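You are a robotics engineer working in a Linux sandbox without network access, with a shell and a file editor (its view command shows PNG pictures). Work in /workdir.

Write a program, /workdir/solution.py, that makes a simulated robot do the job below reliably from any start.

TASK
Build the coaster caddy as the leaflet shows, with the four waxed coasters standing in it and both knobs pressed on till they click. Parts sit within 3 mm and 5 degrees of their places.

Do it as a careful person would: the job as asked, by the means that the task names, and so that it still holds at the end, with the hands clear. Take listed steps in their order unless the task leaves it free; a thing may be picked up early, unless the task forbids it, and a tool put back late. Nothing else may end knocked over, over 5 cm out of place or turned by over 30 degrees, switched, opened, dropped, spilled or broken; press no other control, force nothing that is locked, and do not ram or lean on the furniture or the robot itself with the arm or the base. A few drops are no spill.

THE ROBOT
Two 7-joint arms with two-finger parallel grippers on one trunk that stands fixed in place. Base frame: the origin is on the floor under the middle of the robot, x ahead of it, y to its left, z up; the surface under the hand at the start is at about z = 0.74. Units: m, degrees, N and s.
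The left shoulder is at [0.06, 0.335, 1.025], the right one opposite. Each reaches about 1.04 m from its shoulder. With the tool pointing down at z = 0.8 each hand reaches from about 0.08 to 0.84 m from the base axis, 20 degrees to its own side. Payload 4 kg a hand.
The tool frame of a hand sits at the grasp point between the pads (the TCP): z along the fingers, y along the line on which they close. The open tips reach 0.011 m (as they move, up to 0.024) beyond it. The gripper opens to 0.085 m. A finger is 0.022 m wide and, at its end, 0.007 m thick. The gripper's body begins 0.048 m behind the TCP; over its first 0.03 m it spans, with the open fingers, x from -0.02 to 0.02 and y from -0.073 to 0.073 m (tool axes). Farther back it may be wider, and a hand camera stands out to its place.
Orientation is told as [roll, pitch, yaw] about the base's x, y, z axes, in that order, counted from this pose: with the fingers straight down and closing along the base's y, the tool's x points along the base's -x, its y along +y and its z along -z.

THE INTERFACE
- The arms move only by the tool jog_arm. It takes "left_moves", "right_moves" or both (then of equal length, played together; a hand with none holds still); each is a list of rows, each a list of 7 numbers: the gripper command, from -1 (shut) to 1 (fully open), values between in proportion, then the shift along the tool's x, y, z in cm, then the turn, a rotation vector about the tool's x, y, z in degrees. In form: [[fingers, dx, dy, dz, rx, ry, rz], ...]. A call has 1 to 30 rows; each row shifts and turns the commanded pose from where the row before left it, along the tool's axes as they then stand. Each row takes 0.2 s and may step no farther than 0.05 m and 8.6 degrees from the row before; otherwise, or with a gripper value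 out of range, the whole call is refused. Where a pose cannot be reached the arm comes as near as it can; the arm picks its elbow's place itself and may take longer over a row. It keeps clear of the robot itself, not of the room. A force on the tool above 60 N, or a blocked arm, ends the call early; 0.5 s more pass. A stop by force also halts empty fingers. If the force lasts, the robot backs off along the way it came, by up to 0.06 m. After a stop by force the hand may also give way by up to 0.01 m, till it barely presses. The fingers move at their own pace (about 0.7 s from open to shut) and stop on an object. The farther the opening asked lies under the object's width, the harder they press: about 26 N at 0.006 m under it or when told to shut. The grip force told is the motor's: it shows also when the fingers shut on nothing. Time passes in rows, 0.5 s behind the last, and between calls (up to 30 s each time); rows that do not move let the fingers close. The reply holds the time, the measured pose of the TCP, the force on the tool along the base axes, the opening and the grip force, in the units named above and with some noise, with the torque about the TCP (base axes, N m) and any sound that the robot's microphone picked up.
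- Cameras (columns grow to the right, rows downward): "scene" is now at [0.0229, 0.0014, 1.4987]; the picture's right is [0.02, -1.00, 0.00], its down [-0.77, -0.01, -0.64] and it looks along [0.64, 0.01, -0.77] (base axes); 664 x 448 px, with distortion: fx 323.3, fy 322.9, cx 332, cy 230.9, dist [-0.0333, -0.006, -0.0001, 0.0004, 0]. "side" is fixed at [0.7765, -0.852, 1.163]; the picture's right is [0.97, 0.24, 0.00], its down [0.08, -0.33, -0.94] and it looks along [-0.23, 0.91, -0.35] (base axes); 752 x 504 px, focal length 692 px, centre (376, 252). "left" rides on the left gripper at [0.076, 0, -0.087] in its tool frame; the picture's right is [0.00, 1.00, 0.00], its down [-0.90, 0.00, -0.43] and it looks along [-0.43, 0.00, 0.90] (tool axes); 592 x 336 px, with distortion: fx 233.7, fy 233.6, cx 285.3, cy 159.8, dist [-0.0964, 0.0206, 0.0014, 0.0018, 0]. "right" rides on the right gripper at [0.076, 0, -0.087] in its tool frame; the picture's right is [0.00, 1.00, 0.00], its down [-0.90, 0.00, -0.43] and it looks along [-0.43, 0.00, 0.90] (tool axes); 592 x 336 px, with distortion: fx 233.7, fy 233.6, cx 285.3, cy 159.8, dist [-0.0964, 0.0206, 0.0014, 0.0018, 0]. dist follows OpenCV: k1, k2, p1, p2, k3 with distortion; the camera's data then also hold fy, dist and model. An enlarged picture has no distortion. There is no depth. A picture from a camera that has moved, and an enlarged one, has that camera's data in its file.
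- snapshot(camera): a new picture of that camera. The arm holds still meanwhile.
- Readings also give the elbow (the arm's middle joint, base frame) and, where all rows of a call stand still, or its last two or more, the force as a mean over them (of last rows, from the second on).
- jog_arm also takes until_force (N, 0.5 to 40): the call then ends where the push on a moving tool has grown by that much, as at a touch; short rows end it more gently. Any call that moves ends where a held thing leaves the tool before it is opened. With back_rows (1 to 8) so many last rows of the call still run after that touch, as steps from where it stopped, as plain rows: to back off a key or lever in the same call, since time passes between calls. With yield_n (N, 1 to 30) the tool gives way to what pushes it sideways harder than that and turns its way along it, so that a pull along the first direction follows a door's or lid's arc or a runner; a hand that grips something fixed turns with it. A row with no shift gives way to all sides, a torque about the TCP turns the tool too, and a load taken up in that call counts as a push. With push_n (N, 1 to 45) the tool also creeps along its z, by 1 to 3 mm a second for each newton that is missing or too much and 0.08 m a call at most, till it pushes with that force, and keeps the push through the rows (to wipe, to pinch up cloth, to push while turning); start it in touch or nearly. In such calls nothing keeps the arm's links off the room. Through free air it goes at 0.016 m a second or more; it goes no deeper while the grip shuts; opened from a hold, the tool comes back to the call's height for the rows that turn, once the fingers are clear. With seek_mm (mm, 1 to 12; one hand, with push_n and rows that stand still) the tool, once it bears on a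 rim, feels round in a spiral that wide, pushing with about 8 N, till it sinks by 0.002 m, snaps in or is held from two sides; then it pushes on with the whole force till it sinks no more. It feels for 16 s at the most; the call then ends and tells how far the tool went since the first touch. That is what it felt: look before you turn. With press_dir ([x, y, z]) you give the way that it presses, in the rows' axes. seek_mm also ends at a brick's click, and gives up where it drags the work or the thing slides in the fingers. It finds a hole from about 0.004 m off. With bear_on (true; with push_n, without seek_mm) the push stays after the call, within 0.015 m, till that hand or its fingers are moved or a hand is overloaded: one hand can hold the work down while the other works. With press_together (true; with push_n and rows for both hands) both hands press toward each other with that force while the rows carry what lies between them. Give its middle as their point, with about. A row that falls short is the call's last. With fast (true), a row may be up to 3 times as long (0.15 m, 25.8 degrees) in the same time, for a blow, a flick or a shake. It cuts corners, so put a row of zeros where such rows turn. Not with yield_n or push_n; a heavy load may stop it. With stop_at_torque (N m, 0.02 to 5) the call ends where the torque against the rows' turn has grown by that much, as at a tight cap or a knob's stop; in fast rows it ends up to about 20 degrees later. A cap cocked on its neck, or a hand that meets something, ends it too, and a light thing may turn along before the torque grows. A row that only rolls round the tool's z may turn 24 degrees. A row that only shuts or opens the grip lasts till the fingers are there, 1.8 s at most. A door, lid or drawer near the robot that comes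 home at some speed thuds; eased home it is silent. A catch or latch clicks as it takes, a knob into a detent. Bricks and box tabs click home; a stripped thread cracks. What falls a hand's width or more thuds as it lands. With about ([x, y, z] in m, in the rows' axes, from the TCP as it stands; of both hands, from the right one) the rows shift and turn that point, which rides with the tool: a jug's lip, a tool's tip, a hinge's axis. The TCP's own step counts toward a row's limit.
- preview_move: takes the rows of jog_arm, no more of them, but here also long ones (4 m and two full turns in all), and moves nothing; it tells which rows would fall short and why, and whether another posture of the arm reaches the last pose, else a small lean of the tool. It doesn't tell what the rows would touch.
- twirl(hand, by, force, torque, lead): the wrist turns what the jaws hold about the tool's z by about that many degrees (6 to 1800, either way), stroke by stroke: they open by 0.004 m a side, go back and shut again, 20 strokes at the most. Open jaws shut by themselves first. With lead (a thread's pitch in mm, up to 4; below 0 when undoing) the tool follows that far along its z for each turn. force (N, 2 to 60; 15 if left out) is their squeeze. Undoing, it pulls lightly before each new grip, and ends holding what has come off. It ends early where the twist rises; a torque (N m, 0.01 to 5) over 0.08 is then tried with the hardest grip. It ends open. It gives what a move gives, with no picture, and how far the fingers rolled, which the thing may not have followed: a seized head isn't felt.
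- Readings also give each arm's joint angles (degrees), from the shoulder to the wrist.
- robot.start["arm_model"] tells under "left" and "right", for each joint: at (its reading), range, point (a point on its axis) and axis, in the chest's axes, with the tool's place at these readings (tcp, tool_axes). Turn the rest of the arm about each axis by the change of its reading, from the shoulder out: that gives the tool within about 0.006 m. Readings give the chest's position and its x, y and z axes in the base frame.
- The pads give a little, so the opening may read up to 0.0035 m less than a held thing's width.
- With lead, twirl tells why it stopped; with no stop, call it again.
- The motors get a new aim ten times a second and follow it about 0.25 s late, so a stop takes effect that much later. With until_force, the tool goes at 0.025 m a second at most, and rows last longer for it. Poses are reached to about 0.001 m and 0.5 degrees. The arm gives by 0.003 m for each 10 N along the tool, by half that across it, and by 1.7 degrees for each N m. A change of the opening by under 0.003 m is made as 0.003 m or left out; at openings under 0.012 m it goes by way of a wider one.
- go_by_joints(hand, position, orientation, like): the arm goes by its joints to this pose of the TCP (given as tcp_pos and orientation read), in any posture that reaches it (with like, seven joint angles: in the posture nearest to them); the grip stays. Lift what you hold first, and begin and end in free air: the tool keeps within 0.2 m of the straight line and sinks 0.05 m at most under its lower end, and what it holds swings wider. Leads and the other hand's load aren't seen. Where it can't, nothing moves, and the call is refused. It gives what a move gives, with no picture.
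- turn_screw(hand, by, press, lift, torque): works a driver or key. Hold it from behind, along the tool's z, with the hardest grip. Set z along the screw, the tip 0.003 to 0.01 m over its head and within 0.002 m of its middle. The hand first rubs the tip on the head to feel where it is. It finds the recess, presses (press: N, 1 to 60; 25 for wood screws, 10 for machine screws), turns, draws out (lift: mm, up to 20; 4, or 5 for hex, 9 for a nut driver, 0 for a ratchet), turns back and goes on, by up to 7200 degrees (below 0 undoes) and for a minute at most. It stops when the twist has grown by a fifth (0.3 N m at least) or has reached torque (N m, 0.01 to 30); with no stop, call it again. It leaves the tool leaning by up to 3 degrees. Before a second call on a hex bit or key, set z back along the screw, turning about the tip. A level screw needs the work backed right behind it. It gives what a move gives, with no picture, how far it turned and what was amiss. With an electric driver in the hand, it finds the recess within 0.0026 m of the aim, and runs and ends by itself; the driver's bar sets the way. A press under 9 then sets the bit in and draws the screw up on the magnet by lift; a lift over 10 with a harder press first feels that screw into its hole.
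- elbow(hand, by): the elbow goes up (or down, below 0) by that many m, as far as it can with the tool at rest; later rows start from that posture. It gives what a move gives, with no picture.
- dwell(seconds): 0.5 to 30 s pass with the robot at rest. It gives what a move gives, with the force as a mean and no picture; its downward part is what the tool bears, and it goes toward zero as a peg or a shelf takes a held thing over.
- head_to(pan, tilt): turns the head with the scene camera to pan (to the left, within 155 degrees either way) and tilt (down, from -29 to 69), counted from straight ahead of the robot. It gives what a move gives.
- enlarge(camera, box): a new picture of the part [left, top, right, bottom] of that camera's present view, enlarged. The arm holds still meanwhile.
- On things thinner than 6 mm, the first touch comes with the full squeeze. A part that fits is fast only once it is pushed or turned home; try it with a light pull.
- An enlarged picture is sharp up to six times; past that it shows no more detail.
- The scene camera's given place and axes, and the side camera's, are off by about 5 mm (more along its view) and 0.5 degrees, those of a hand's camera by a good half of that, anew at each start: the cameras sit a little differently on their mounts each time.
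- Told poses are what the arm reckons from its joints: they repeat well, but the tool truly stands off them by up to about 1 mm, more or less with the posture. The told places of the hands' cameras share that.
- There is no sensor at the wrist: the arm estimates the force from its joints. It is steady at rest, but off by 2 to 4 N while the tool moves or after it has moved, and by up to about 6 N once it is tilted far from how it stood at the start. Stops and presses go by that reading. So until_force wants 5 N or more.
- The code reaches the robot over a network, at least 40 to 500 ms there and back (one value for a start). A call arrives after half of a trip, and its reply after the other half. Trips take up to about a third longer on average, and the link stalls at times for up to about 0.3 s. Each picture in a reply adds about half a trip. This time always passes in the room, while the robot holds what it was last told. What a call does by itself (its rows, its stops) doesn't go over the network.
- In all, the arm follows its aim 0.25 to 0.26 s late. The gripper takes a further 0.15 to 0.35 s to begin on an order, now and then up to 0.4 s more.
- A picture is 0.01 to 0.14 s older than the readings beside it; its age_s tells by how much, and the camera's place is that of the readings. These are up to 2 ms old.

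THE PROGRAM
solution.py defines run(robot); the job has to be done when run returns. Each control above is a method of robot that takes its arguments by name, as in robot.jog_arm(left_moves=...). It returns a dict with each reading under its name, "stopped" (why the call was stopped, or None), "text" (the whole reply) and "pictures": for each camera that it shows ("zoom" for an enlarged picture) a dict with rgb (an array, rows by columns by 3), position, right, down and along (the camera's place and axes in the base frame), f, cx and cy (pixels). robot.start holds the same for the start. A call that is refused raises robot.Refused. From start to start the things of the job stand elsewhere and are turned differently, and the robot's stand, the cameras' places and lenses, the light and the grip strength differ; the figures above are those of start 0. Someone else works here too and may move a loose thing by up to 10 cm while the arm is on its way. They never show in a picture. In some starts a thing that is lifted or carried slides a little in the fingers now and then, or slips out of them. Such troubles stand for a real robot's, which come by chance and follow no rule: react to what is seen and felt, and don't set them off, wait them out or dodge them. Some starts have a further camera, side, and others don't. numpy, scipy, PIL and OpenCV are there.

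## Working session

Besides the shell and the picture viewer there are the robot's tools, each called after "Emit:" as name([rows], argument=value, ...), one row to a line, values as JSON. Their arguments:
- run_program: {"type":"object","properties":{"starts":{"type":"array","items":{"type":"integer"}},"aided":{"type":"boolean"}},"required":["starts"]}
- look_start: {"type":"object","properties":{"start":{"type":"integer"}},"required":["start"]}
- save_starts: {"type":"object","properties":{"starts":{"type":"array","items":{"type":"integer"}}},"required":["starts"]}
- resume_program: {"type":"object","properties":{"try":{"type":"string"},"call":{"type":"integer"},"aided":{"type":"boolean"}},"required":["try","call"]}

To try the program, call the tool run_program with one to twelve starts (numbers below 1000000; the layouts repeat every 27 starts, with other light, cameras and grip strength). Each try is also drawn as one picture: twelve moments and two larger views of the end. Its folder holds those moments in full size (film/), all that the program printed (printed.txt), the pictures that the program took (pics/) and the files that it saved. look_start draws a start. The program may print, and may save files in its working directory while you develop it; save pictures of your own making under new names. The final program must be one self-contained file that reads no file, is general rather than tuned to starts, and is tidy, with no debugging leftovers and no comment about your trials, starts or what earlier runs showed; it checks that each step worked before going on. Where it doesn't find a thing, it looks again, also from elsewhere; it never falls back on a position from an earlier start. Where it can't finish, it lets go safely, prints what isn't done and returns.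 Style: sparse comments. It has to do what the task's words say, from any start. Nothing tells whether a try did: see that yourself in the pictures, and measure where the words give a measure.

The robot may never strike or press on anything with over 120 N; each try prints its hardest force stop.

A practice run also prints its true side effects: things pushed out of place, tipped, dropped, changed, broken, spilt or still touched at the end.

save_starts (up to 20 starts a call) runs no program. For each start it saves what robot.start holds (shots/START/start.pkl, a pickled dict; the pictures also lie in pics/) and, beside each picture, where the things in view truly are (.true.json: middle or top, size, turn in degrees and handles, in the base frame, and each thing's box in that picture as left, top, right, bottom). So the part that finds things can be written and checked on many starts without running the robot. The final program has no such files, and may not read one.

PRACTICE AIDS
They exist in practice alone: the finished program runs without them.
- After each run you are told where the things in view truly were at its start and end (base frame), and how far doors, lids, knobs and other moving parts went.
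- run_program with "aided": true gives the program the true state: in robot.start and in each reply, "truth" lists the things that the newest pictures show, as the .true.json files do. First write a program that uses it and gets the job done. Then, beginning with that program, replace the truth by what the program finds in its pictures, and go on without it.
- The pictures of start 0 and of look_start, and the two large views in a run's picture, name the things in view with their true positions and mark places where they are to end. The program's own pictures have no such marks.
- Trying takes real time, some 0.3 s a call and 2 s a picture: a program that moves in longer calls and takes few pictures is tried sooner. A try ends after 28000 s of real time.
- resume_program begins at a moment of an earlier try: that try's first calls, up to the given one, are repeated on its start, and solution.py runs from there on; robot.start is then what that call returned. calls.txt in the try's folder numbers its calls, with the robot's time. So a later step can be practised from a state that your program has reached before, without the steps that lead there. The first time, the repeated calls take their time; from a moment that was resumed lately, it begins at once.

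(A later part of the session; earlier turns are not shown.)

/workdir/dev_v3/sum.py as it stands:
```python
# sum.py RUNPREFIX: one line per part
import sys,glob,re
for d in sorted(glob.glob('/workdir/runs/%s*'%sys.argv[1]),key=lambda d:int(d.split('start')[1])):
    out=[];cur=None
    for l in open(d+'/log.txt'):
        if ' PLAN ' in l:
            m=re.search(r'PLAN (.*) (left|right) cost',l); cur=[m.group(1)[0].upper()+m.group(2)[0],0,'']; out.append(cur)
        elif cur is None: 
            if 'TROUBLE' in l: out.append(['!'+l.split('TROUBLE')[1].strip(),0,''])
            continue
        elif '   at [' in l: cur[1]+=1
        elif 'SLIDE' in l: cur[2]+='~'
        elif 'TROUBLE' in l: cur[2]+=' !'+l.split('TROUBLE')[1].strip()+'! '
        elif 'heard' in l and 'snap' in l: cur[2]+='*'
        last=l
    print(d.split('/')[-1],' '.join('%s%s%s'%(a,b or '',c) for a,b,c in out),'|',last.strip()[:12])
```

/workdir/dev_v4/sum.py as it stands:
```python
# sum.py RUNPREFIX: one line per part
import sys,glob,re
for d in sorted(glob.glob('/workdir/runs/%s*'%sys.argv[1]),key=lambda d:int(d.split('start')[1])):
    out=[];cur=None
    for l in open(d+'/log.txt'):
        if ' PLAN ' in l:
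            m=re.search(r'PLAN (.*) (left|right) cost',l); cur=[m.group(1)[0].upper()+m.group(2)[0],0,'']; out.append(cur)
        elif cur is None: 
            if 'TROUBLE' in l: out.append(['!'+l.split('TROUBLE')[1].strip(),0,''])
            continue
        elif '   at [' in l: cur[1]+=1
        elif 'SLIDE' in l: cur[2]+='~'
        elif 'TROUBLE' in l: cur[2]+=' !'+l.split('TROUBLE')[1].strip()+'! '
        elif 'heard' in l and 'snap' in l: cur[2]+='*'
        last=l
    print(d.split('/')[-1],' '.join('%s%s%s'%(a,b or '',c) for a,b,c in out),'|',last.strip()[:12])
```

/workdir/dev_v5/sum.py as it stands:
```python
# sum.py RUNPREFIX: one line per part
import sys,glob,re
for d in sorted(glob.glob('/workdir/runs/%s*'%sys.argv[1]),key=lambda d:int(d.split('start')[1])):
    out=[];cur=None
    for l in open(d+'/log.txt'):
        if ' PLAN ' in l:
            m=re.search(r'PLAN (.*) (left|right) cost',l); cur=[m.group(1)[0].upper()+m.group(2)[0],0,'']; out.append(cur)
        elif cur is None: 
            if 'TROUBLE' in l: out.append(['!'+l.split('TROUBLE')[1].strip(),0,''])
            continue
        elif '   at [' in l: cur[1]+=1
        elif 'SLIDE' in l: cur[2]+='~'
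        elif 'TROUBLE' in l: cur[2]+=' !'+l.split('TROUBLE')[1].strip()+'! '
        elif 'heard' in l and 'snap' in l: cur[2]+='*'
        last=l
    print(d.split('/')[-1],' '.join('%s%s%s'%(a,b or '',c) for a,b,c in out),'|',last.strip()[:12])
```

Emit:
run_program(starts=[2,14,17,18,20,21,22,23,24,25,26,40], aided=true)

```text
start 2: the program ran to its end; ended at 651 s after 332 calls; force stops 0; side effects: none; picture: runs/028_start2/film.png
truly, at the start (base frame, m): caddy base middle [0.647, 0.034, 0.75], turned 131.0 degrees; waxed coaster middle [0.45, 0.236, 0.792], turned 45.0 degrees; waxed coaster middle [0.482, 0.204, 0.792], turned 45.0 degrees; waxed coaster middle [0.515, 0.171, 0.792], turned 45.0 degrees; waxed coaster middle [0.547, 0.139, 0.792], turned 45.0 degrees; caddy end piece middle [0.783, -0.098, 0.83], turned -45.0 degrees; caddy rail middle [0.43, -0.032, 0.751], turned -39.0 degrees; caddy end piece middle [0.829, -0.143, 0.83], turned -45.0 degrees; caddy rail middle [0.484, -0.001, 0.751], turned -55.0 degrees; caddy handle bar middle [0.612, -0.143, 0.746], turned -71.0 degrees; caddy knob middle [0.736, -0.094, 0.751], turned 158.0 degrees; caddy knob middle [0.894, -0.059, 0.751], turned -170.0 degrees; coaster caddy leaflet middle [0.771, 0.196, 0.873], turned -44.0 degrees; red hose plug middle [0.9, -0.271, 0.747], turned -45.0 degrees; red trainer hose middle [0.881, -0.382, 0.744]
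truly, at the end (base frame, m): caddy base middle [0.639, 0.028, 0.75], turned 131.0 degrees; waxed coaster middle [0.664, -0.002, 0.793], turned 41.0 degrees; waxed coaster middle [0.647, 0.017, 0.793], turned 41.0 degrees; waxed coaster middle [0.631, 0.038, 0.793], turned 41.0 degrees; waxed coaster middle [0.613, 0.057, 0.793], turned 41.0 degrees; caddy end piece middle [0.596, 0.077, 0.831], turned -49.0 degrees; caddy rail middle [0.681, 0.063, 0.787], turned -49.0 degrees; caddy end piece middle [0.682, -0.023, 0.831], turned -49.0 degrees; caddy rail middle [0.597, -0.009, 0.787], turned -49.0 degrees; caddy handle bar middle [0.639, 0.027, 0.898], turned -49.0 degrees; caddy knob middle [0.596, 0.077, 0.915], turned 146.0 degrees; caddy knob middle [0.682, -0.023, 0.915], turned -154.0 degrees

start 14: the program ran to its end; ended at 814 s after 373 calls; force stops 0; side effects: none; picture: runs/028_start14/film.png
truly, at the start (base frame, m): caddy base middle [0.627, -0.101, 0.75], turned -100.0 degrees; waxed coaster middle [0.635, 0.199, 0.792], turned 0.0 degrees; waxed coaster middle [0.635, 0.153, 0.792], turned 0.0 degrees; waxed coaster middle [0.635, 0.107, 0.792], turned 0.0 degrees; waxed coaster middle [0.635, 0.061, 0.792], turned 0.0 degrees; caddy end piece middle [0.635, -0.273, 0.83], turned -90.0 degrees; caddy rail middle [0.456, 0.126, 0.751], turned -85.0 degrees; caddy end piece middle [0.635, -0.337, 0.83], turned -90.0 degrees; caddy rail middle [0.535, 0.096, 0.751], turned -93.0 degrees; caddy handle bar middle [0.494, -0.154, 0.746], turned 100.0 degrees; caddy knob middle [0.749, -0.363, 0.751], turned -60.0 degrees; caddy knob middle [0.531, -0.272, 0.751], turned -50.0 degrees; red hose plug middle [0.595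, -0.478, 0.747], turned -90.0 degrees; coaster caddy leaflet middle [0.845, -0.071, 0.873], turned -88.0 degrees; red hose plug middle [0.595, -0.532, 0.747], turned -90.0 degrees; red trainer hose middle [0.503, -0.543, 0.744]
truly, at the end (base frame, m): caddy base middle [0.618, -0.096, 0.75], turned -100.0 degrees; waxed coaster middle [0.611, -0.134, 0.793], turned -9.0 degrees; waxed coaster middle [0.616, -0.109, 0.793], turned -9.0 degrees; waxed coaster middle [0.62, -0.083, 0.793], turned -10.0 degrees; waxed coaster middle [0.625, -0.057, 0.793], turned -10.0 degrees; caddy end piece middle [0.629, -0.031, 0.831], turned -100.0 degrees; caddy rail middle [0.564, -0.087, 0.787], turned -100.0 degrees; caddy end piece middle [0.607, -0.162, 0.831], turned -100.0 degrees; caddy rail middle [0.672, -0.105, 0.787], turned -100.0 degrees; caddy handle bar middle [0.618, -0.096, 0.898], turned 80.0 degrees; caddy knob middle [0.629, -0.031, 0.915], turned -38.0 degrees; caddy knob middle [0.607, -0.162, 0.915], turned -26.0 degrees

start 17: the program ran to its end; ended at 668 s after 308 calls; force stops 0; side effects: none; picture: runs/028_start17/film.png
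truly, at the start (base frame, m): caddy base middle [0.595, 0.102, 0.75], turned -48.0 degrees; waxed coaster middle [0.379, 0.307, 0.792], turned 45.0 degrees; waxed coaster middle [0.412, 0.274, 0.792], turned 45.0 degrees; waxed coaster middle [0.444, 0.242, 0.792], turned 45.0 degrees; waxed coaster middle [0.477, 0.209, 0.792], turned 45.0 degrees; caddy end piece middle [0.713, -0.027, 0.83], turned -45.0 degrees; caddy rail middle [0.351, 0.1, 0.751], turned 128.0 degrees; caddy end piece middle [0.758, -0.072, 0.83], turned -45.0 degrees; caddy rail middle [0.553, -0.043, 0.751], turned -56.0 degrees; caddy handle bar middle [0.702, -0.169, 0.746], turned 142.0 degrees; caddy knob middle [0.693, -0.231, 0.751], turned 40.0 degrees; caddy knob middle [0.852, -0.021, 0.751], turned -123.0 degrees; coaster caddy leaflet middle [0.74, 0.24, 0.873], turned -46.0 degrees
truly, at the end (base frame, m): caddy base middle [0.594, 0.099, 0.75], turned -48.0 degrees; waxed coaster middle [0.62, 0.07, 0.793], turned 42.0 degrees; waxed coaster middle [0.602, 0.088, 0.793], turned 41.0 degrees; waxed coaster middle [0.585, 0.108, 0.793], turned 41.0 degrees; waxed coaster middle [0.568, 0.128, 0.793], turned 41.0 degrees; caddy end piece middle [0.55, 0.148, 0.831], turned -49.0 degrees; caddy rail middle [0.635, 0.135, 0.787], turned 131.0 degrees; caddy end piece middle [0.637, 0.049, 0.831], turned -48.0 degrees; caddy rail middle [0.552, 0.062, 0.787], turned -49.0 degrees; caddy handle bar middle [0.593, 0.098, 0.898], turned 131.0 degrees; caddy knob middle [0.637, 0.049, 0.915], turned 86.0 degrees; caddy knob middle [0.55, 0.148, 0.915], turned -112.0 degrees

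start 18: the program ran to its end; ended at 584 s after 301 calls; force stops 0; side effects: none; picture: runs/028_start18/film.png
truly, at the start (base frame, m): caddy base middle [0.453, -0.138, 0.75], turned -95.0 degrees; waxed coaster middle [0.435, 0.199, 0.792], turned 0.0 degrees; waxed coaster middle [0.435, 0.153, 0.792], turned 0.0 degrees; waxed coaster middle [0.435, 0.107, 0.792], turned 0.0 degrees; waxed coaster middle [0.435, 0.061, 0.792], turned 0.0 degrees; caddy end piece middle [0.435, -0.273, 0.83], turned -90.0 degrees; caddy rail middle [0.26, 0.117, 0.751], turned -96.0 degrees; caddy end piece middle [0.435, -0.337, 0.83], turned -90.0 degrees; caddy rail middle [0.326, 0.063, 0.751], turned -106.0 degrees; caddy handle bar middle [0.299, -0.123, 0.746], turned 97.0 degrees; caddy knob middle [0.305, -0.301, 0.751], turned 71.0 degrees; caddy knob middle [0.556, -0.332, 0.751], turned 2.0 degrees; red hose plug middle [0.395, -0.478, 0.747], turned -90.0 degrees; coaster caddy leaflet middle [0.65, -0.045, 0.873], turned -90.0 degrees; red hose plug middle [0.395, -0.532, 0.747], turned -90.0 degrees; red trainer hose middle [0.303, -0.543, 0.744]
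truly, at the end (base frame, m): caddy base middle [0.444, -0.138, 0.75], turned -95.0 degrees; waxed coaster middle [0.442, -0.177, 0.793], turned -4.0 degrees; waxed coaster middle [0.444, -0.151, 0.793], turned -5.0 degrees; waxed coaster middle [0.446, -0.125, 0.793], turned -5.0 degrees; waxed coaster middle [0.448, -0.099, 0.793], turned -5.0 degrees; caddy end piece middle [0.45, -0.072, 0.831], turned -95.0 degrees; caddy rail middle [0.39, -0.133, 0.787], turned -95.0 degrees; caddy end piece middle [0.439, -0.203, 0.831], turned -95.0 degrees; caddy rail middle [0.5, -0.142, 0.787], turned -95.0 degrees; caddy handle bar middle [0.445, -0.138, 0.898], turned 85.0 degrees; caddy knob middle [0.45, -0.073, 0.915], turned 97.0 degrees; caddy knob middle [0.439, -0.203, 0.915], turned 28.0 degrees; green trainer hose middle [0.303, -0.655, 0.744]; red trainer hose middle [0.303, -0.543, 0.744]; green hose plug middle [0.395, -0.644, 0.747], turned -90.0 degrees

start 20: the program ran to its end; ended at 256 s after 131 calls; force stops 0; side effects: none; picture: runs/028_start20/film.png
truly, at the start (base frame, m): caddy base middle [0.485, -0.09, 0.75], turned -90.0 degrees; waxed coaster middle [0.485, 0.199, 0.792], turned 0.0 degrees; waxed coaster middle [0.485, 0.153, 0.792], turned 0.0 degrees; waxed coaster middle [0.485, 0.107, 0.792], turned 0.0 degrees; waxed coaster middle [0.485, 0.061, 0.792], turned 0.0 degrees; caddy end piece middle [0.485, -0.273, 0.83], turned -90.0 degrees; caddy rail middle [0.294, 0.037, 0.751], turned 82.0 degrees; caddy end piece middle [0.485, -0.337, 0.83], turned -90.0 degrees; caddy rail middle [0.369, 0.15, 0.751], turned -76.0 degrees; caddy handle bar middle [0.359, -0.058, 0.746], turned -92.0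 degrees; caddy knob middle [0.316, -0.302, 0.751], turned -167.0 degrees; caddy knob middle [0.548, -0.383, 0.751], turned 147.0 degrees; red hose plug middle [0.445, -0.478, 0.747], turned -90.0 degrees; red hose plug middle [0.445, -0.532, 0.747], turned -90.0 degrees; coaster caddy leaflet middle [0.682, -0.041, 0.873], turned -87.0 degrees; red trainer hose middle [0.353, -0.543, 0.744]
truly, at the end (base frame, m): caddy base middle [0.485, -0.089, 0.75], turned -90.0 degrees; waxed coaster middle [0.485, 0.199, 0.792], turned 0.0 degrees; waxed coaster middle [0.485, 0.153, 0.792], turned 0.0 degrees; waxed coaster middle [0.485, 0.107, 0.792], turned 0.0 degrees; waxed coaster middle [0.485, 0.061, 0.792], turned 0.0 degrees; caddy end piece middle [0.485, -0.023, 0.831], turned -91.0 degrees; caddy rail middle [0.429, -0.088, 0.787], turned 90.0 degrees; caddy end piece middle [0.484, -0.155, 0.831], turned -91.0 degrees; caddy rail middle [0.412, -0.304, 0.751], turned -94.0 degrees; caddy handle bar middle [0.359, -0.058, 0.746], turned -92.0 degrees; caddy knob middle [0.316, -0.302, 0.751], turned -167.0 degrees; caddy knob middle [0.548, -0.383, 0.751], turned 147.0 degrees; green trainer hose middle [0.353, -0.655, 0.744]
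Stopped: the rail can't be reached. Not fitted: 1 x rail, 4 x coaster, 1 x handle bar, 2 x knob

start 21: the program ran to its end; ended at 163 s after 113 calls; force stops 0; side effects: none; picture: runs/028_start21/film.png
truly, at the start (base frame, m): caddy base middle [0.377, -0.197, 0.75], turned -124.0 degrees; waxed coaster middle [0.435, 0.099, 0.792], turned 0.0 degrees; waxed coaster middle [0.435, 0.053, 0.792], turned 0.0 degrees; waxed coaster middle [0.435, 0.007, 0.792], turned 0.0 degrees; waxed coaster middle [0.435, -0.039, 0.792], turned 0.0 degrees; caddy end piece middle [0.435, -0.373, 0.83], turned -90.0 degrees; caddy rail middle [0.229, -0.021, 0.751], turned -93.0 degrees; caddy end piece middle [0.435, -0.437, 0.83], turned -90.0 degrees; caddy rail middle [0.312, 0.02, 0.751], turned -105.0 degrees; caddy handle bar middle [0.328, -0.504, 0.746], turned 171.0 degrees; caddy knob middle [0.55, -0.495, 0.751], turned 132.0 degrees; caddy knob middle [0.332, -0.355, 0.751], turned 126.0 degrees; red hose plug middle [0.395, -0.578, 0.747], turned -90.0 degrees; red hose plug middle [0.395, -0.632, 0.747], turned -90.0 degrees; green hose plug middle [0.395, -0.69, 0.747], turned -90.0 degrees; green hose plug middle [0.395, -0.744, 0.747], turned -90.0 degrees
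truly, at the end (base frame, m): caddy base middle [0.413, -0.146, 0.75], turned -89.0 degrees; waxed coaster middle [0.435, 0.099, 0.792], turned 0.0 degrees; waxed coaster middle [0.435, 0.053, 0.792], turned 0.0 degrees; waxed coaster middle [0.435, 0.007, 0.792], turned 0.0 degrees; waxed coaster middle [0.435, -0.037, 0.793], turned 0.0 degrees; caddy end piece middle [0.34, -0.248, 0.763], turned -89.0 degrees; caddy rail middle [0.229, -0.021, 0.751], turned -93.0 degrees; caddy end piece middle [0.435, -0.437, 0.83], turned -90.0 degrees; caddy rail middle [0.312, 0.02, 0.751], turned -105.0 degrees; caddy handle bar middle [0.328, -0.504, 0.746], turned 171.0 degrees; caddy knob middle [0.55, -0.495, 0.751], turned 132.0 degrees; caddy knob middle [0.33, -0.356, 0.751], turned 133.0 degrees; coaster caddy leaflet middle [0.637, -0.181, 0.873], turned -94.0 degrees; green trainer hose middle [0.303, -0.755, 0.744]; red trainer hose middle [0.303, -0.643, 0.744]; green hose plug middle [0.395, -0.744, 0.747], turned -90.0 degrees
Stopped: there is no place to put the end piece down. Not fitted: 2 x end piece, 2 x rail, 4 x coaster, 1 x handle bar, 2 x knob
The hands aren't clear: there is no place to put the end piece down
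The hands aren't clear: the left arm is stuck

start 22: the program ran to its end; ended at 678 s after 333 calls; force stops 0; side effects: none; picture: runs/028_start22/film.png
truly, at the start (base frame, m): caddy base middle [0.68, -0.001, 0.75], turned 137.0 degrees; waxed coaster middle [0.45, 0.236, 0.792], turned 45.0 degrees; waxed coaster middle [0.482, 0.204, 0.792], turned 45.0 degrees; waxed coaster middle [0.515, 0.171, 0.792], turned 45.0 degrees; waxed coaster middle [0.547, 0.139, 0.792], turned 45.0 degrees; caddy end piece middle [0.783, -0.098, 0.83], turned -45.0 degrees; caddy rail middle [0.424, 0.017, 0.751], turned -49.0 degrees; caddy end piece middle [0.829, -0.143, 0.83], turned -45.0 degrees; caddy rail middle [0.406, 0.107, 0.751], turned -48.0 degrees; caddy handle bar middle [0.582, -0.139, 0.746], turned 134.0 degrees; caddy knob middle [0.585, -0.057, 0.751], turned -6.0 degrees; caddy knob middle [0.681, -0.21, 0.751], turned 37.0 degrees; coaster caddy leaflet middle [0.825, 0.14, 0.873], turned -49.0 degrees
truly, at the end (base frame, m): caddy base middle [0.675, -0.011, 0.75], turned 138.0 degrees; waxed coaster middle [0.704, -0.037, 0.793], turned 48.0 degrees; waxed coaster middle [0.685, -0.019, 0.793], turned 48.0 degrees; waxed coaster middle [0.665, -0.002, 0.793], turned 48.0 degrees; waxed coaster middle [0.646, 0.016, 0.793], turned 48.0 degrees; caddy end piece middle [0.625, 0.033, 0.831], turned -42.0 degrees; caddy rail middle [0.638, -0.052, 0.787], turned -42.0 degrees; caddy end piece middle [0.724, -0.054, 0.831], turned -42.0 degrees; caddy rail middle [0.711, 0.03, 0.787], turned -41.0 degrees; caddy handle bar middle [0.675, -0.011, 0.898], turned 138.0 degrees; caddy knob middle [0.724, -0.055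, 0.915], turned -53.0 degrees; caddy knob middle [0.625, 0.033, 0.915], turned 55.0 degrees

start 23: the program ran to its end; ended at 1837 s after 895 calls; force stops 0; side effects: none; picture: runs/028_start23/film.png
truly, at the start (base frame, m): caddy base middle [0.461, -0.073, 0.75], turned -2.0 degrees; waxed coaster middle [0.485, 0.249, 0.792], turned 0.0 degrees; waxed coaster middle [0.485, 0.203, 0.792], turned 0.0 degrees; waxed coaster middle [0.485, 0.157, 0.792], turned 0.0 degrees; waxed coaster middle [0.485, 0.111, 0.792], turned 0.0 degrees; caddy end piece middle [0.485, -0.223, 0.83], turned -90.0 degrees; caddy rail middle [0.308, 0.095, 0.751], turned -77.0 degrees; caddy end piece middle [0.485, -0.287, 0.83], turned -90.0 degrees; caddy rail middle [0.382, 0.182, 0.751], turned -91.0 degrees; caddy handle bar middle [0.306, -0.089, 0.746], turned 76.0 degrees; caddy knob middle [0.492, -0.357, 0.751], turned 58.0 degrees; caddy knob middle [0.324, -0.263, 0.751], turned -114.0 degrees; red hose plug middle [0.445, -0.428, 0.747], turned -90.0 degrees; coaster caddy leaflet middle [0.701, -0.034, 0.873], turned -90.0 degrees; red hose plug middle [0.445, -0.482, 0.747], turned -90.0 degrees; red trainer hose middle [0.353, -0.493, 0.744]
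truly, at the end (base frame, m): caddy base middle [0.468, -0.05, 0.75], turned -7.0 degrees; waxed coaster middle [0.507, -0.055, 0.793], turned 83.0 degrees; waxed coaster middle [0.481, -0.053, 0.793], turned 84.0 degrees; waxed coaster middle [0.455, -0.049, 0.793], turned 84.0 degrees; waxed coaster middle [0.429, -0.046, 0.793], turned 84.0 degrees; caddy end piece middle [0.403, -0.043, 0.831], turned 173.0 degrees; caddy rail middle [0.475, 0.005, 0.787], turned -7.0 degrees; caddy end piece middle [0.534, -0.058, 0.831], turned -7.0 degrees; caddy rail middle [0.462, -0.105, 0.787], turned 174.0 degrees; caddy handle bar middle [0.468, -0.05, 0.898], turned 173.0 degrees; caddy knob middle [0.533, -0.058, 0.915], turned 79.0 degrees; caddy knob middle [0.403, -0.043, 0.915], turned -85.0 degrees; green trainer hose middle [0.353, -0.605, 0.744]

start 24: the program ran to its end; ended at 891 s after 446 calls; force stops 0; side effects: none; picture: runs/028_start24/film.png
truly, at the start (base frame, m): caddy base middle [0.432, -0.092, 0.75], turned -90.0 degrees; waxed coaster middle [0.435, 0.199, 0.792], turned 0.0 degrees; waxed coaster middle [0.435, 0.153, 0.792], turned 0.0 degrees; waxed coaster middle [0.435, 0.107, 0.792], turned 0.0 degrees; waxed coaster middle [0.435, 0.061, 0.792], turned 0.0 degrees; caddy end piece middle [0.435, -0.273, 0.83], turned -90.0 degrees; caddy rail middle [0.271, 0.103, 0.751], turned -95.0 degrees; caddy end piece middle [0.435, -0.337, 0.83], turned -90.0 degrees; caddy rail middle [0.324, 0.138, 0.751], turned -89.0 degrees; caddy handle bar middle [0.292, -0.084, 0.746], turned -79.0 degrees; caddy knob middle [0.305, -0.242, 0.751], turned 174.0 degrees; caddy knob middle [0.301, -0.297, 0.751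], turned 48.0 degrees; coaster caddy leaflet middle [0.633, -0.078, 0.873], turned -93.0 degrees; red hose plug middle [0.395, -0.478, 0.747], turned -90.0 degrees; red hose plug middle [0.395, -0.532, 0.747], turned -90.0 degrees
truly, at the end (base frame, m): caddy base middle [0.42, -0.099, 0.75], turned -88.0 degrees; waxed coaster middle [0.422, -0.138, 0.793], turned 2.0 degrees; waxed coaster middle [0.421, -0.112, 0.793], turned 3.0 degrees; waxed coaster middle [0.421, -0.086, 0.793], turned 2.0 degrees; waxed coaster middle [0.419, -0.06, 0.793], turned 2.0 degrees; caddy end piece middle [0.417, -0.033, 0.831], turned -88.0 degrees; caddy rail middle [0.365, -0.101, 0.787], turned -88.0 degrees; caddy end piece middle [0.423, -0.165, 0.831], turned -88.0 degrees; caddy rail middle [0.475, -0.096, 0.787], turned -88.0 degrees; caddy handle bar middle [0.42, -0.099, 0.898], turned -88.0 degrees; caddy knob middle [0.417, -0.033, 0.915], turned 170.0 degrees; caddy knob middle [0.423, -0.165, 0.915], turned 49.0 degrees; green trainer hose middle [0.303, -0.655, 0.744]; red trainer hose middle [0.303, -0.543, 0.744]; green hose plug middle [0.395, -0.644, 0.747], turned -90.0 degrees

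start 25: the program ran to its end; ended at 633 s after 326 calls; force stops 0; side effects: none; picture: runs/028_start25/film.png
truly, at the start (base frame, m): caddy base middle [0.53, -0.133, 0.75], turned -84.0 degrees; waxed coaster middle [0.535, 0.199, 0.792], turned 0.0 degrees; waxed coaster middle [0.535, 0.153, 0.792], turned 0.0 degrees; waxed coaster middle [0.535, 0.107, 0.792], turned 0.0 degrees; waxed coaster middle [0.535, 0.061, 0.792], turned 0.0 degrees; caddy end piece middle [0.535, -0.273, 0.83], turned -90.0 degrees; caddy rail middle [0.365, 0.119, 0.751], turned -74.0 degrees; caddy end piece middle [0.535, -0.337, 0.83], turned -90.0 degrees; caddy rail middle [0.441, 0.136, 0.751], turned -93.0 degrees; caddy handle bar middle [0.376, -0.068, 0.746], turned -82.0 degrees; caddy knob middle [0.427, -0.276, 0.751], turned -114.0 degrees; caddy knob middle [0.397, -0.214, 0.751], turned 57.0 degrees; coaster caddy leaflet middle [0.726, -0.051, 0.873], turned -92.0 degrees; red hose plug middle [0.495, -0.478, 0.747], turned -90.0 degrees; red hose plug middle [0.495, -0.532, 0.747], turned -90.0 degrees; red trainer hose middle [0.403, -0.543, 0.744]
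truly, at the end (base frame, m): caddy base middle [0.524, -0.128, 0.75], turned -85.0 degrees; waxed coaster middle [0.528, -0.166, 0.793], turned 6.0 degrees; waxed coaster middle [0.525, -0.141, 0.793], turned 5.0 degrees; waxed coaster middle [0.523, -0.115, 0.793], turned 5.0 degrees; waxed coaster middle [0.521, -0.088, 0.793], turned 5.0 degrees; caddy end piece middle [0.518, -0.062, 0.831], turned -85.0 degrees; caddy rail middle [0.469, -0.133, 0.787], turned -85.0 degrees; caddy end piece middle [0.531, -0.194, 0.831], turned -85.0 degrees; caddy rail middle [0.58, -0.122, 0.787], turned -85.0 degrees; caddy handle bar middle [0.524, -0.128, 0.898], turned -85.0 degrees; caddy knob middle [0.531, -0.194, 0.915], turned -102.0 degrees; caddy knob middle [0.518, -0.062, 0.915], turned 59.0 degrees; green trainer hose middle [0.403, -0.655, 0.744]

start 26: the program ran to its end; ended at 711 s after 347 calls; force stops 0; side effects: none; picture: runs/028_start26/film.png
truly, at the start (base frame, m): caddy base middle [0.441, -0.126, 0.75], turned 71.0 degrees; waxed coaster middle [0.435, 0.199, 0.792], turned 0.0 degrees; waxed coaster middle [0.435, 0.153, 0.792], turned 0.0 degrees; waxed coaster middle [0.435, 0.107, 0.792], turned 0.0 degrees; waxed coaster middle [0.435, 0.061, 0.792], turned 0.0 degrees; caddy end piece middle [0.435, -0.273, 0.83], turned -90.0 degrees; caddy rail middle [0.251, 0.083, 0.751], turned 99.0 degrees; caddy end piece middle [0.435, -0.337, 0.83], turned -90.0 degrees; caddy rail middle [0.342, 0.106, 0.751], turned -95.0 degrees; caddy handle bar middle [0.319, -0.396, 0.746], turned -4.0 degrees; caddy knob middle [0.24, -0.162, 0.751], turned 3.0 degrees; caddy knob middle [0.324, -0.263, 0.751], turned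 -28.0 degrees; red hose plug middle [0.395, -0.478, 0.747], turned -90.0 degrees; red hose plug middle [0.395, -0.532, 0.747], turned -90.0 degrees; coaster caddy leaflet middle [0.644, -0.09, 0.873], turned -90.0 degrees; green hose plug middle [0.395, -0.59, 0.747], turned -90.0 degrees
truly, at the end (base frame, m): caddy base middle [0.434, -0.124, 0.75], turned 70.0 degrees; waxed coaster middle [0.42, -0.161, 0.793], turned -20.0 degrees; waxed coaster middle [0.43, -0.136, 0.793], turned -20.0 degrees; waxed coaster middle [0.439, -0.112, 0.793], turned -20.0 degrees; waxed coaster middle [0.448, -0.088, 0.793], turned -20.0 degrees; caddy end piece middle [0.457, -0.063, 0.831], turned -110.0 degrees; caddy rail middle [0.382, -0.106, 0.787], turned 70.0 degrees; caddy end piece middle [0.411, -0.187, 0.831], turned -110.0 degrees; caddy rail middle [0.486, -0.144, 0.787], turned -110.0 degrees; caddy handle bar middle [0.434, -0.124, 0.898], turned 70.0 degrees; caddy knob middle [0.457, -0.063, 0.915], turned 15.0 degrees; caddy knob middle [0.411, -0.187, 0.915], turned -17.0 degrees; green trainer hose middle [0.303, -0.655, 0.744]; red trainer hose middle [0.303, -0.543, 0.744]; green hose plug middle [0.395, -0.644, 0.747], turned -90.0 degrees

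start 40: the program ran to its end; ended at 669 s after 343 calls; force stops 0; side effects: none; picture: runs/028_start40/film.png
truly, at the start (base frame, m): caddy base middle [0.449, -0.134, 0.75], turned -100.0 degrees; waxed coaster middle [0.435, 0.199, 0.792], turned 0.0 degrees; waxed coaster middle [0.435, 0.153, 0.792], turned 0.0 degrees; waxed coaster middle [0.435, 0.107, 0.792], turned 0.0 degrees; waxed coaster middle [0.435, 0.061, 0.792], turned 0.0 degrees; caddy end piece middle [0.435, -0.273, 0.83], turned -90.0 degrees; caddy rail middle [0.271, 0.123, 0.751], turned -65.0 degrees; caddy end piece middle [0.435, -0.337, 0.83], turned -90.0 degrees; caddy rail middle [0.34, 0.06, 0.751], turned -89.0 degrees; caddy handle bar middle [0.29, -0.096, 0.746], turned -90.0 degrees; caddy knob middle [0.304, -0.23, 0.751], turned 146.0 degrees; caddy knob middle [0.234, -0.079, 0.751], turned -170.0 degrees; coaster caddy leaflet middle [0.646, -0.056, 0.873], turned -89.0 degrees; red hose plug middle [0.395, -0.478, 0.747], turned -90.0 degrees; red hose plug middle [0.395, -0.532, 0.747], turned -90.0 degrees; red trainer hose middle [0.303, -0.543, 0.744]
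truly, at the end (base frame, m): caddy base middle [0.444, -0.13, 0.75], turned -100.0 degrees; waxed coaster middle [0.436, -0.168, 0.793], turned -9.0 degrees; waxed coaster middle [0.442, -0.143, 0.793], turned -10.0 degrees; waxed coaster middle [0.447, -0.117, 0.793], turned -10.0 degrees; waxed coaster middle [0.451, -0.092, 0.793], turned -10.0 degrees; caddy end piece middle [0.456, -0.066, 0.831], turned -100.0 degrees; caddy rail middle [0.39, -0.121, 0.787], turned -100.0 degrees; caddy end piece middle [0.432, -0.195, 0.831], turned -100.0 degrees; caddy rail middle [0.499, -0.14, 0.787], turned -100.0 degrees; caddy handle bar middle [0.445, -0.131, 0.898], turned -100.0 degrees; caddy knob middle [0.432, -0.195, 0.915], turned 132.0 degrees; caddy knob middle [0.456, -0.066, 0.915], turned -178.0 degrees; green trainer hose middle [0.303, -0.655, 0.744]; red trainer hose middle [0.303, -0.543, 0.744]; green hose plug middle [0.395, -0.644, 0.747], turned -90.0 degrees
```

```bash
cd /workdir && python3 dev/sum.py 028 | cut -c1-900; cat dev/lg.sh
```

```text
028_start2 Er2 Er2 Rr2 Rl2 Cl5 Cl4 Cl7 Cl10 Hl2 Kr2* Kr Kr2* | 748 end
028_start14 Er2 Er2 Rr2 Rr2 Cr4 Cr12 Cr17 Cl12 Hl !the handle bar slipped out!  Hr2 Kr2* Kr2* | 876 end
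028_start17 Er2 Er2 Rr2 Rl2 Cl4 Cl4 Cl5 Cl4 Hl2 Kr2* Kr2* | 727 end
028_start18 Er2 Er2 Rr2 Rr2 Cr4 Cr4 Cr7 Cr6 Hr2 Kr3* Kl2* | 673 end
028_start20 Er2 Er2 Rr2 Rr !the rail slipped out!  !the rail can't be reached!  !the rail can't be reached!  !the rail can't be reached!  !the rail can't be reached!  !the rail can't be reached!  !the rail can't be reached!  !the rail can't be reached!  !the rail can't be reached!  !the rail can't be reached!  | 295 end
028_start21 Er~ !the end piece slid in the fingers!  Er El !there is no place to put the end piece down!  !there is no place to put the end piece down!  !there is no place to put the end piece down!  !there is no place to put the end piece down!  !there is no place to put the end piece down!  !there is no place to put the end piece down!  !there is no place to put the end piece down!  !there is no place to put the end piece down!  !there is no place to put the end piece down!  !there is no place to put the end piece down!  !the left arm is stuck!  | 207 end
028_start22 Er2 Er2 Rr2 Rl2 Cl4 Cr4 !the coaster doesn't sit right!  Cr4 Cr7 Hr2 Kr2* Kr3* | 748 end
028_start23 Er2 Er2 Rr~ !the rail slid in the fingers!  Rr2 Rr2 !the rail doesn't sit right!  !the rail wasn't found!  Rr2 !the rail doesn't sit right!  Rr2 Cr69 !the coaster didn't go home!  Cr69 !the coaster didn't go home!  Cl5 Cl4 Cl5 Cl4 Hl2 Kl2* Kr15* | 1855 end
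028_start24 Er2 Er2 Rr2 Rr2 Cr4 Cr10 Cr6 Cr10~ !the coaster slid in the fingers!  Cl23~ !the coaster slid in the fingers!  Cl11 Hl !the fingers didn't close on the handle bar!  Hr2 Kl2* Kl2* | 1014 end
028_start25 Er2 Er2 Rr2 Rr2 Cr4 Cr5 Cr33 Cr5 Hr2 Kr2* Kr2* | 738 end
028_start26 Er2 Er2 Rr2 Rr2 Cr4 Cr4 Cr7 Cr~ !the coaster slid in the fingers!  Cr7 Hr2 Kl2* Kl2* | 829 end
028_start40 Er2 Er2 Rr2 Rr2 Cr5 Cr6 Cr33 Cr19 Hr2 Kr2* Kr2* | 807 end
#!/bin/sh
# compact view of a log: lg.sh RUN [from] [to]
sed -e 's/ J \[[^]]*\]//' -e 's/ err \[[^]]*\]//' -e 's/  */ /g' -e 's/, /,/g' /workdir/runs/$1/log.txt | sed -n "${2:-1},${3:-\$}p" | cut -c1-${W:-260}
```

```bash
cd /workdir && W=230 dev/lg.sh 028_start21 1 110 | grep -v "fit check" | head -110
```

```text
 0 calibrate left 0.96 [ 0.24 1.03 0.19 -0. 0.01 0.01]
 0 calibrate right 1.0 [ 1.63 -1.99 -6.76 0.05 -0.08 -0.14]
 5 #1 t6 l 27 [0.141,0.718,1.0796] [0.3,0.2,124.7] F [-0.2,0.4,-1.0] w 0.0852 
 6 #2 t7 l 1 [0.1304,0.7502,1.0803] [0.0,-0.1,129.8] F [-0.1,1.1,0.4] w 0.0852 
 11 #3 t13 r 27 [0.211,-0.7109,1.0791] [-0.1,0.0,174.4] F [-1.6,0.0,-1.0] w 0.0852 
 14 #4 t16 r 8 [0.1304,-0.7504,1.0801] [0.0,0.2,-130.2] F [-1.2,1.3,-2.3] w 0.0852 
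 16 #6 snapshot scene
 17 #7 enlarge scene
 25 STATE at call 7
 28 #8 preview every row is in reach
 28 PLAN end piece right cost 0.66 part (429.6 -358.6 760.0 | [0. 0. 0.3]) grip (0.0 0.0 123.0 | [ 0. 0. 180.]) rock 0 seat (66.0 0.0 0.0 | [ 0. 0. -90.]) 0
 29 #9 preview every row is in reach
 30 #10 t23 r 1 [0.1304,-0.7502,1.081] [-0.1,0.1,-129.8] F [-1.9,1.5,-2.5] w 0.0852 
 33 #11 t28 r 15 [0.4288,-0.3596,0.9673] [0.1,-0.2,-179.5] F [-1.1,1.5,-3.5] w 0.0852 
 37 #13 snapshot right
 39 #14 t32 r 5 [0.4341,-0.3723,0.968] [0.0,-0.2,179.6] F [-1.8,0.4,-2.4] w 0.0283 
 42 #15 t36 r 17 {'until_force': 10} [0.434,-0.3727,0.8824] [0.0,-0.3,179.6] F [-0.6,-0.1,-1.5] w 0.0283 
 44 #16 t38 r 2 [0.4341,-0.3727,0.8827] [0.0,-0.2,179.6] F [-0.7,-0.1,-1.3] w 0.012 
 46 #18 snapshot right
 52 #19 t45 r 24 [0.4123,-0.1427,0.9152] [0.1,-0.4,146.1] F [-0.8,-1.1,-0.2] w 0.0089 
 54 #20 t46 r 1 {'until_force': 9} [0.4121,-0.1419,0.9148] [0.2,-0.2,146.2] F [-1.3,0.3,1.4] w 0.0089 
 56 #22 snapshot right
 56 held [ 1 ] weight 6.28
 56 fit sight sup 0.38 m 0.26 n 85 chg [-0. -0.56 0. -0.09 -0. -0.03] (413.0 -141.7 914.7 | [179.7 0.4 -33.9])
 58 HELD true-believed [ 48.9 -0.8 -21.8] tilt 38
 61 #23 t51 r 8 [0.4076,-0.0783,0.914] [-0.1,-0.2,180.0] F [-0.7,-0.7,-3.5] w 0.0089 
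 63 #24 t52 r 1 {'until_force': 9} [0.4074,-0.0783,0.9135] [-0.1,0.0,179.9] F [-1.6,-0.1,-1.4] w 0.0089 
 66 #26 snapshot right
 66 SLIDE [ 0 ] weight 6.28
 66 TROUBLE the end piece slid in the fingers
 66 HELD true-believed [ 50. -1.1 -22. ] tilt 39
 68 #27 preview every row is in reach
 73 #28 t60 r 22 [0.3351,-0.2709,0.9152] [-0.1,0.0,149.9] F [0.0,-0.4,-3.3] w 0.0089 
 77 #29 t64 r 26 {'until_force': 12} [0.3345,-0.27,0.8906] [0.1,0.0,149.9] F [-2.5,1.8,-1.3] w 0.0089 STOP stopped in row 16 (right hand): F
 78 #30 t65 r 2 [0.3348,-0.2707,0.8898] [-0.3,-0.2,149.9] F [-0.5,0.5,-2.4] w 0.0209 
 81 #31 t68 r 9 [0.3347,-0.2711,0.9601] [-0.4,-0.2,149.9] F [-1.0,-0.3,-2.8] w 0.0209 
 81 STATE at call 31
 83 #32 preview every row is in reach
 83 PLAN end piece right cost 0.46 part (334.7 -270.6 753.5 | [ 0. 0. -30.]) grip (0.8 -0.0 122.5 | [ 0. -12. 180.]) rock 0 seat (66.0 0.0 0.0 | [ 0. 0. -90.]) 0
 83 #33 preview every row is in reach
 84 #34 t70 r 1 [0.3347,-0.2711,0.9603] [-0.3,-0.2,149.9] F [-1.2,-0.3,-2.8] w 0.0209 
 85 #35 t71 r 2 [0.3358,-0.2715,0.9478] [-0.3,-12.1,150.1] F [-1.6,0.9,-4.0] w 0.0852 
 88 #37 snapshot right
 89 #38 preview every row is in reach
 89 #39 preview every row is in reach
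 90 #40 t74 r 2 [0.3358,-0.2718,0.9779] [-0.3,-12.0,150.1] F [-1.1,-0.3,-3.4] w 0.0852 
 92 #41 t77 r 9 [0.3354,-0.3855,0.9898] [0.1,-29.9,89.7] F [-1.0,0.4,-3.1] w 0.0852 
 95 #43 snapshot right
 95 #44 preview every row is in reach
 95 #45 preview every row is in reach
 96 #46 t80 r 1 [0.3351,-0.3853,0.9896] [0.0,-29.8,89.9] F [-1.1,0.1,-2.6] w 0.0852 
 101 #47 t86 r 27 [0.3344,-0.1632,0.9892] [3.3,-27.7,-97.2] F [0.9,0.3,-2.1] w 0.0852 
 102 #48 t87 r 1 [0.3347,-0.1555,0.9889] [-0.1,-30.2,-90.0] F [0.1,-2.1,-1.7] w 0.0852 
 104 #50 snapshot right
 104 #51 preview every row is in reach
 105 #52 preview every row is in reach
 105 #53 t90 r 1 [0.3345,-0.1558,0.9888] [0.0,-30.2,-90.1] F [0.0,-2.1,-1.6] w 0.0852 
 108 #54 t93 r 14 [0.4495,-0.2702,0.9891] [-0.1,-29.8,-179.9] F [0.3,0.2,-3.9] w 0.0852 
 112 #56 snapshot right
 113 #57 preview every row is in reach
 113 #58 preview every row is in reach
 114 #59 t96 r 1 [0.4493,-0.2707,0.9889] [-0.1,-29.8,-179.9] F [0.3,0.1,-4.2] w 0.0852 
 117 #60 t102 r 27 [0.3351,-0.2711,0.9894] [0.1,0.1,0.1] F [-1.5,1.0,-2.2] w 0.0852 
 120 #62 snapshot right
 125 locate score 0.21 match 0.37 n 894 (398.8 -307.1 745.2 | [ 89.3 0. -124.6])
 125 LOCATED end piece True loose [('(398.8 -307.1 746.0 | [ 90. 0. -124.6])',array([ 340.9,-267.2,746. ]))] fitted 0
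 125 truth [([0.341,-0.267,0.746],-100.0,90),([0.435,-0.437,0.83],-90.0,0)]
 125 STATE at call 62
 129 #63 preview every row is in reach
 130 #64 t110 r 1 [0.3347,-0.2709,0.9945] [0.1,0.2,0.0] F [-0.6,0.9,-2.7] w 0.0852 
 134 #65 t115 r 19 [0.1322,-0.7513,1.0795] [0.0,0.5,-129.9] F [0.1,1.0,-1.7] w 0.0852 
 134 #66 preview every row is in reach
 134 PLAN end piece left cost 0.74 part (398.8 -307.1 746.0 | [ 90. 0. -124.6]) grip (0.0 19.8 134.0 | [ 0. -45. -90.]) rock 0 seat False 0.0
 135 #67 preview every row is in reach
 136 #68 t116 l 1 [0.1308,0.7499,1.0805] [-0.1,-0.2,129.7] F [0.5,1.3,-0.8] w 0.0852 
 141 #69 t124 l 27 [0.2498,-0.0038,0.8912] [-2.7,34.5,140.7] F [-0.6,0.9,-0.1] w 0.0852 
 146 #70 t130 l 7 [0.2869,-0.2309,0.832] [-0.4,44.8,145.2] F [-0.8,1.0,0.1] w 0.0852 
 149 #72 snapshot left
```

View /workdir/runs/028_start21/film.png

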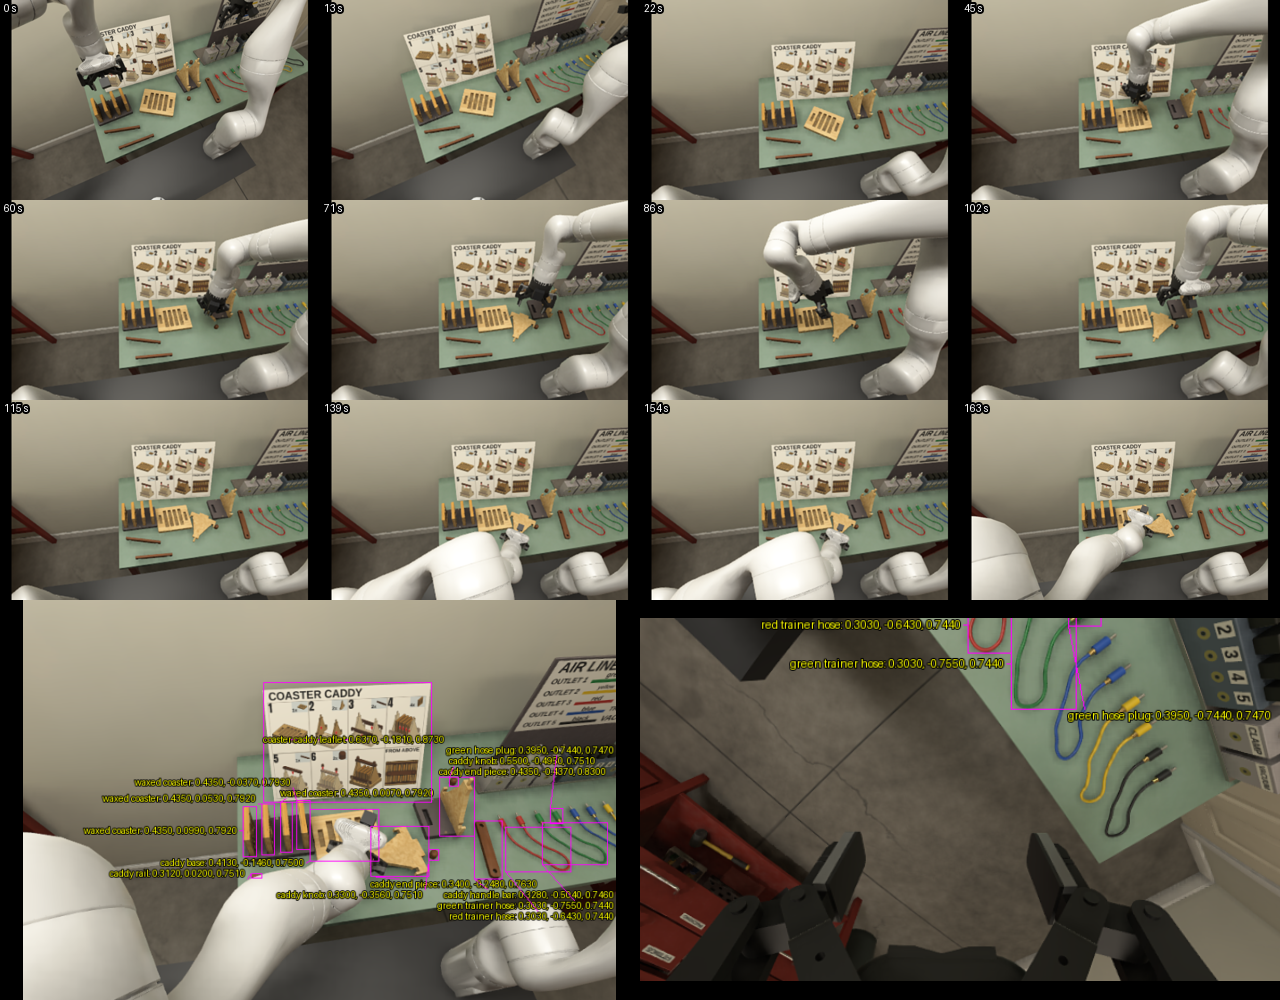

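```bash
cd /workdir && for d in runs/0{17,18,19,20,21,22,23,25,26,28}_*; do [ -f $d/log.txt ] && grep -q "DROP" $d/log.txt && continue; [ -f $d/log.txt ] && grep -H -B1 -E "TROUBLE.*(slipped out)" $d/log.txt | sed -e 's/ J \[[^]]*\]//' -e 's/  */ /g' -e 's/runs\///' -e 's/log.txt//' | cut -c1-230; done; ls runs | cut -c1-3 | uniq -c | tr '\n' ' '
```

```text
020_start4/- 81 #36 t72 r 24 [0.5335, -0.2265, 1.0829] [-0.2, 0.2, 0.2] F [-0.4, 1.2, 0.5] w 0.0 STOP heard: thud stopped in row 18 (right hand): the held thing left the tool; the commanded pose is now the measured one
020_start4/: 81 TROUBLE the end piece slipped out
022_start57/- 376 #194 t444 l 27 [0.4986, 0.2527, 0.8906] [-11.5, -14.4, 32.2] F [-1.4, -1.8, 1.0] w 0.0 STOP stopped in row 12 (left hand): the held thing left the tool; the commanded pose is now the measured one
022_start57/: 376 TROUBLE the coaster slipped out
022_start62/- 333 #180 t415 l 27 [0.4177, 0.023, 0.8821] [2.3, -20.1, 24.0] F [-2.2, 1.7, -2.0] w 0.0 STOP stopped in row 20 (left hand): the held thing left the tool; the commanded pose is now the measured one
022_start62/: 333 TROUBLE the coaster slipped out
022_start63/- 265 #144 t304 r 26 [0.5013, 0.0831, 0.9148] [-1.0, -15.6, -41.0] F [0.9, 0.1, -0.8] w 0.0 STOP stopped in row 14 (right hand): the held thing left the tool; the commanded pose is now the measured one
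022_start63/: 265 TROUBLE the coaster slipped out
022_start64/- 232 #125 t278 r 27 [0.4663, 0.1555, 0.8792] [-0.1, -20.1, 0.0] F [-1.6, -1.3, -0.1] w 0.0 STOP stopped in row 11 (right hand): the held thing left the tool; the commanded pose is now the measured one
022_start64/: 232 TROUBLE the coaster slipped out
025_start57/- 309 #177 t379 r 18 [0.5197, 0.107, 0.9133] [-0.9, -22.1, -36.1] F [0.4, -0.2, -0.7] w 0.0 STOP stopped in row 13 (right hand): the held thing left the tool; the commanded pose is now the measured one
025_start57/: 309 TROUBLE the coaster slipped out
025_start63/- 611 #331 t677 r 27 [0.4374, -0.3512, 0.7974] [0.1, 0.4, 120.0] F [0.1, 0.3, 0.9] w 0.0 STOP stopped in row 11 (right hand): the held thing left the tool; the commanded pose is now the measured one
025_start63/: 611 TROUBLE the knob slipped out
026_start13/- 181 #94 t210 r 27 [0.3398, -0.0722, 0.8563] [1.4, 0.4, -98.5] F [-0.1, 2.0, -0.1] w 0.0 STOP stopped in row 20 (right hand): the held thing left the tool; the commanded pose is now the measured one
026_start13/: 181 TROUBLE the rail slipped out
026_start14/- 524 #307 t704 r 26 [0.5147, -0.1259, 0.799] [0.4, -12.1, 90.8] F [0.1, -0.8, -1.3] w 0.0 STOP stopped in row 10 (right hand): the held thing left the tool; the commanded pose is now the measured one
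026_start14/: 524 TROUBLE the handle bar slipped out
026_start2/- 328 #203 t432 l 19 [0.4715, -0.0607, 0.8745] [0.2, -30.0, 45.0] F [1.3, -1.0, -1.9] w 0.0 STOP stopped in row 4 (left hand): the held thing left the tool; the commanded pose is now the measured one
026_start2/: 328 TROUBLE the coaster slipped out
028_start14/- 626 #273 t586 l 25 [0.4991, -0.0534, 0.8483] [0.1, -35.8, -99.3] F [1.8, -2.1, 1.6] w 0.0 STOP stopped in row 13 (left hand): the held thing left the tool; the commanded pose is now the measured one
028_start14/: 626 TROUBLE the handle bar slipped out
028_start20/- 207 #99 t185 r 27 [0.4456, -0.2808, 0.8059] [-0.2, 0.3, -90.3] F [0.2, -0.3, -0.8] w 0.0 STOP stopped in row 27 (right hand): the held thing left the tool; the commanded pose is now the measured one
028_start20/: 207 TROUBLE the rail slipped out
      1 003       1 004       1 005       1 006       1 007       1 008       1 009       2 010      12 011       1 012       1 013       1 014       1 015       1 016       2 017       1 018       1 019       6 020       1 021      12 022       4 023      12 024      12 025      12 026       1 027      12 028 
```

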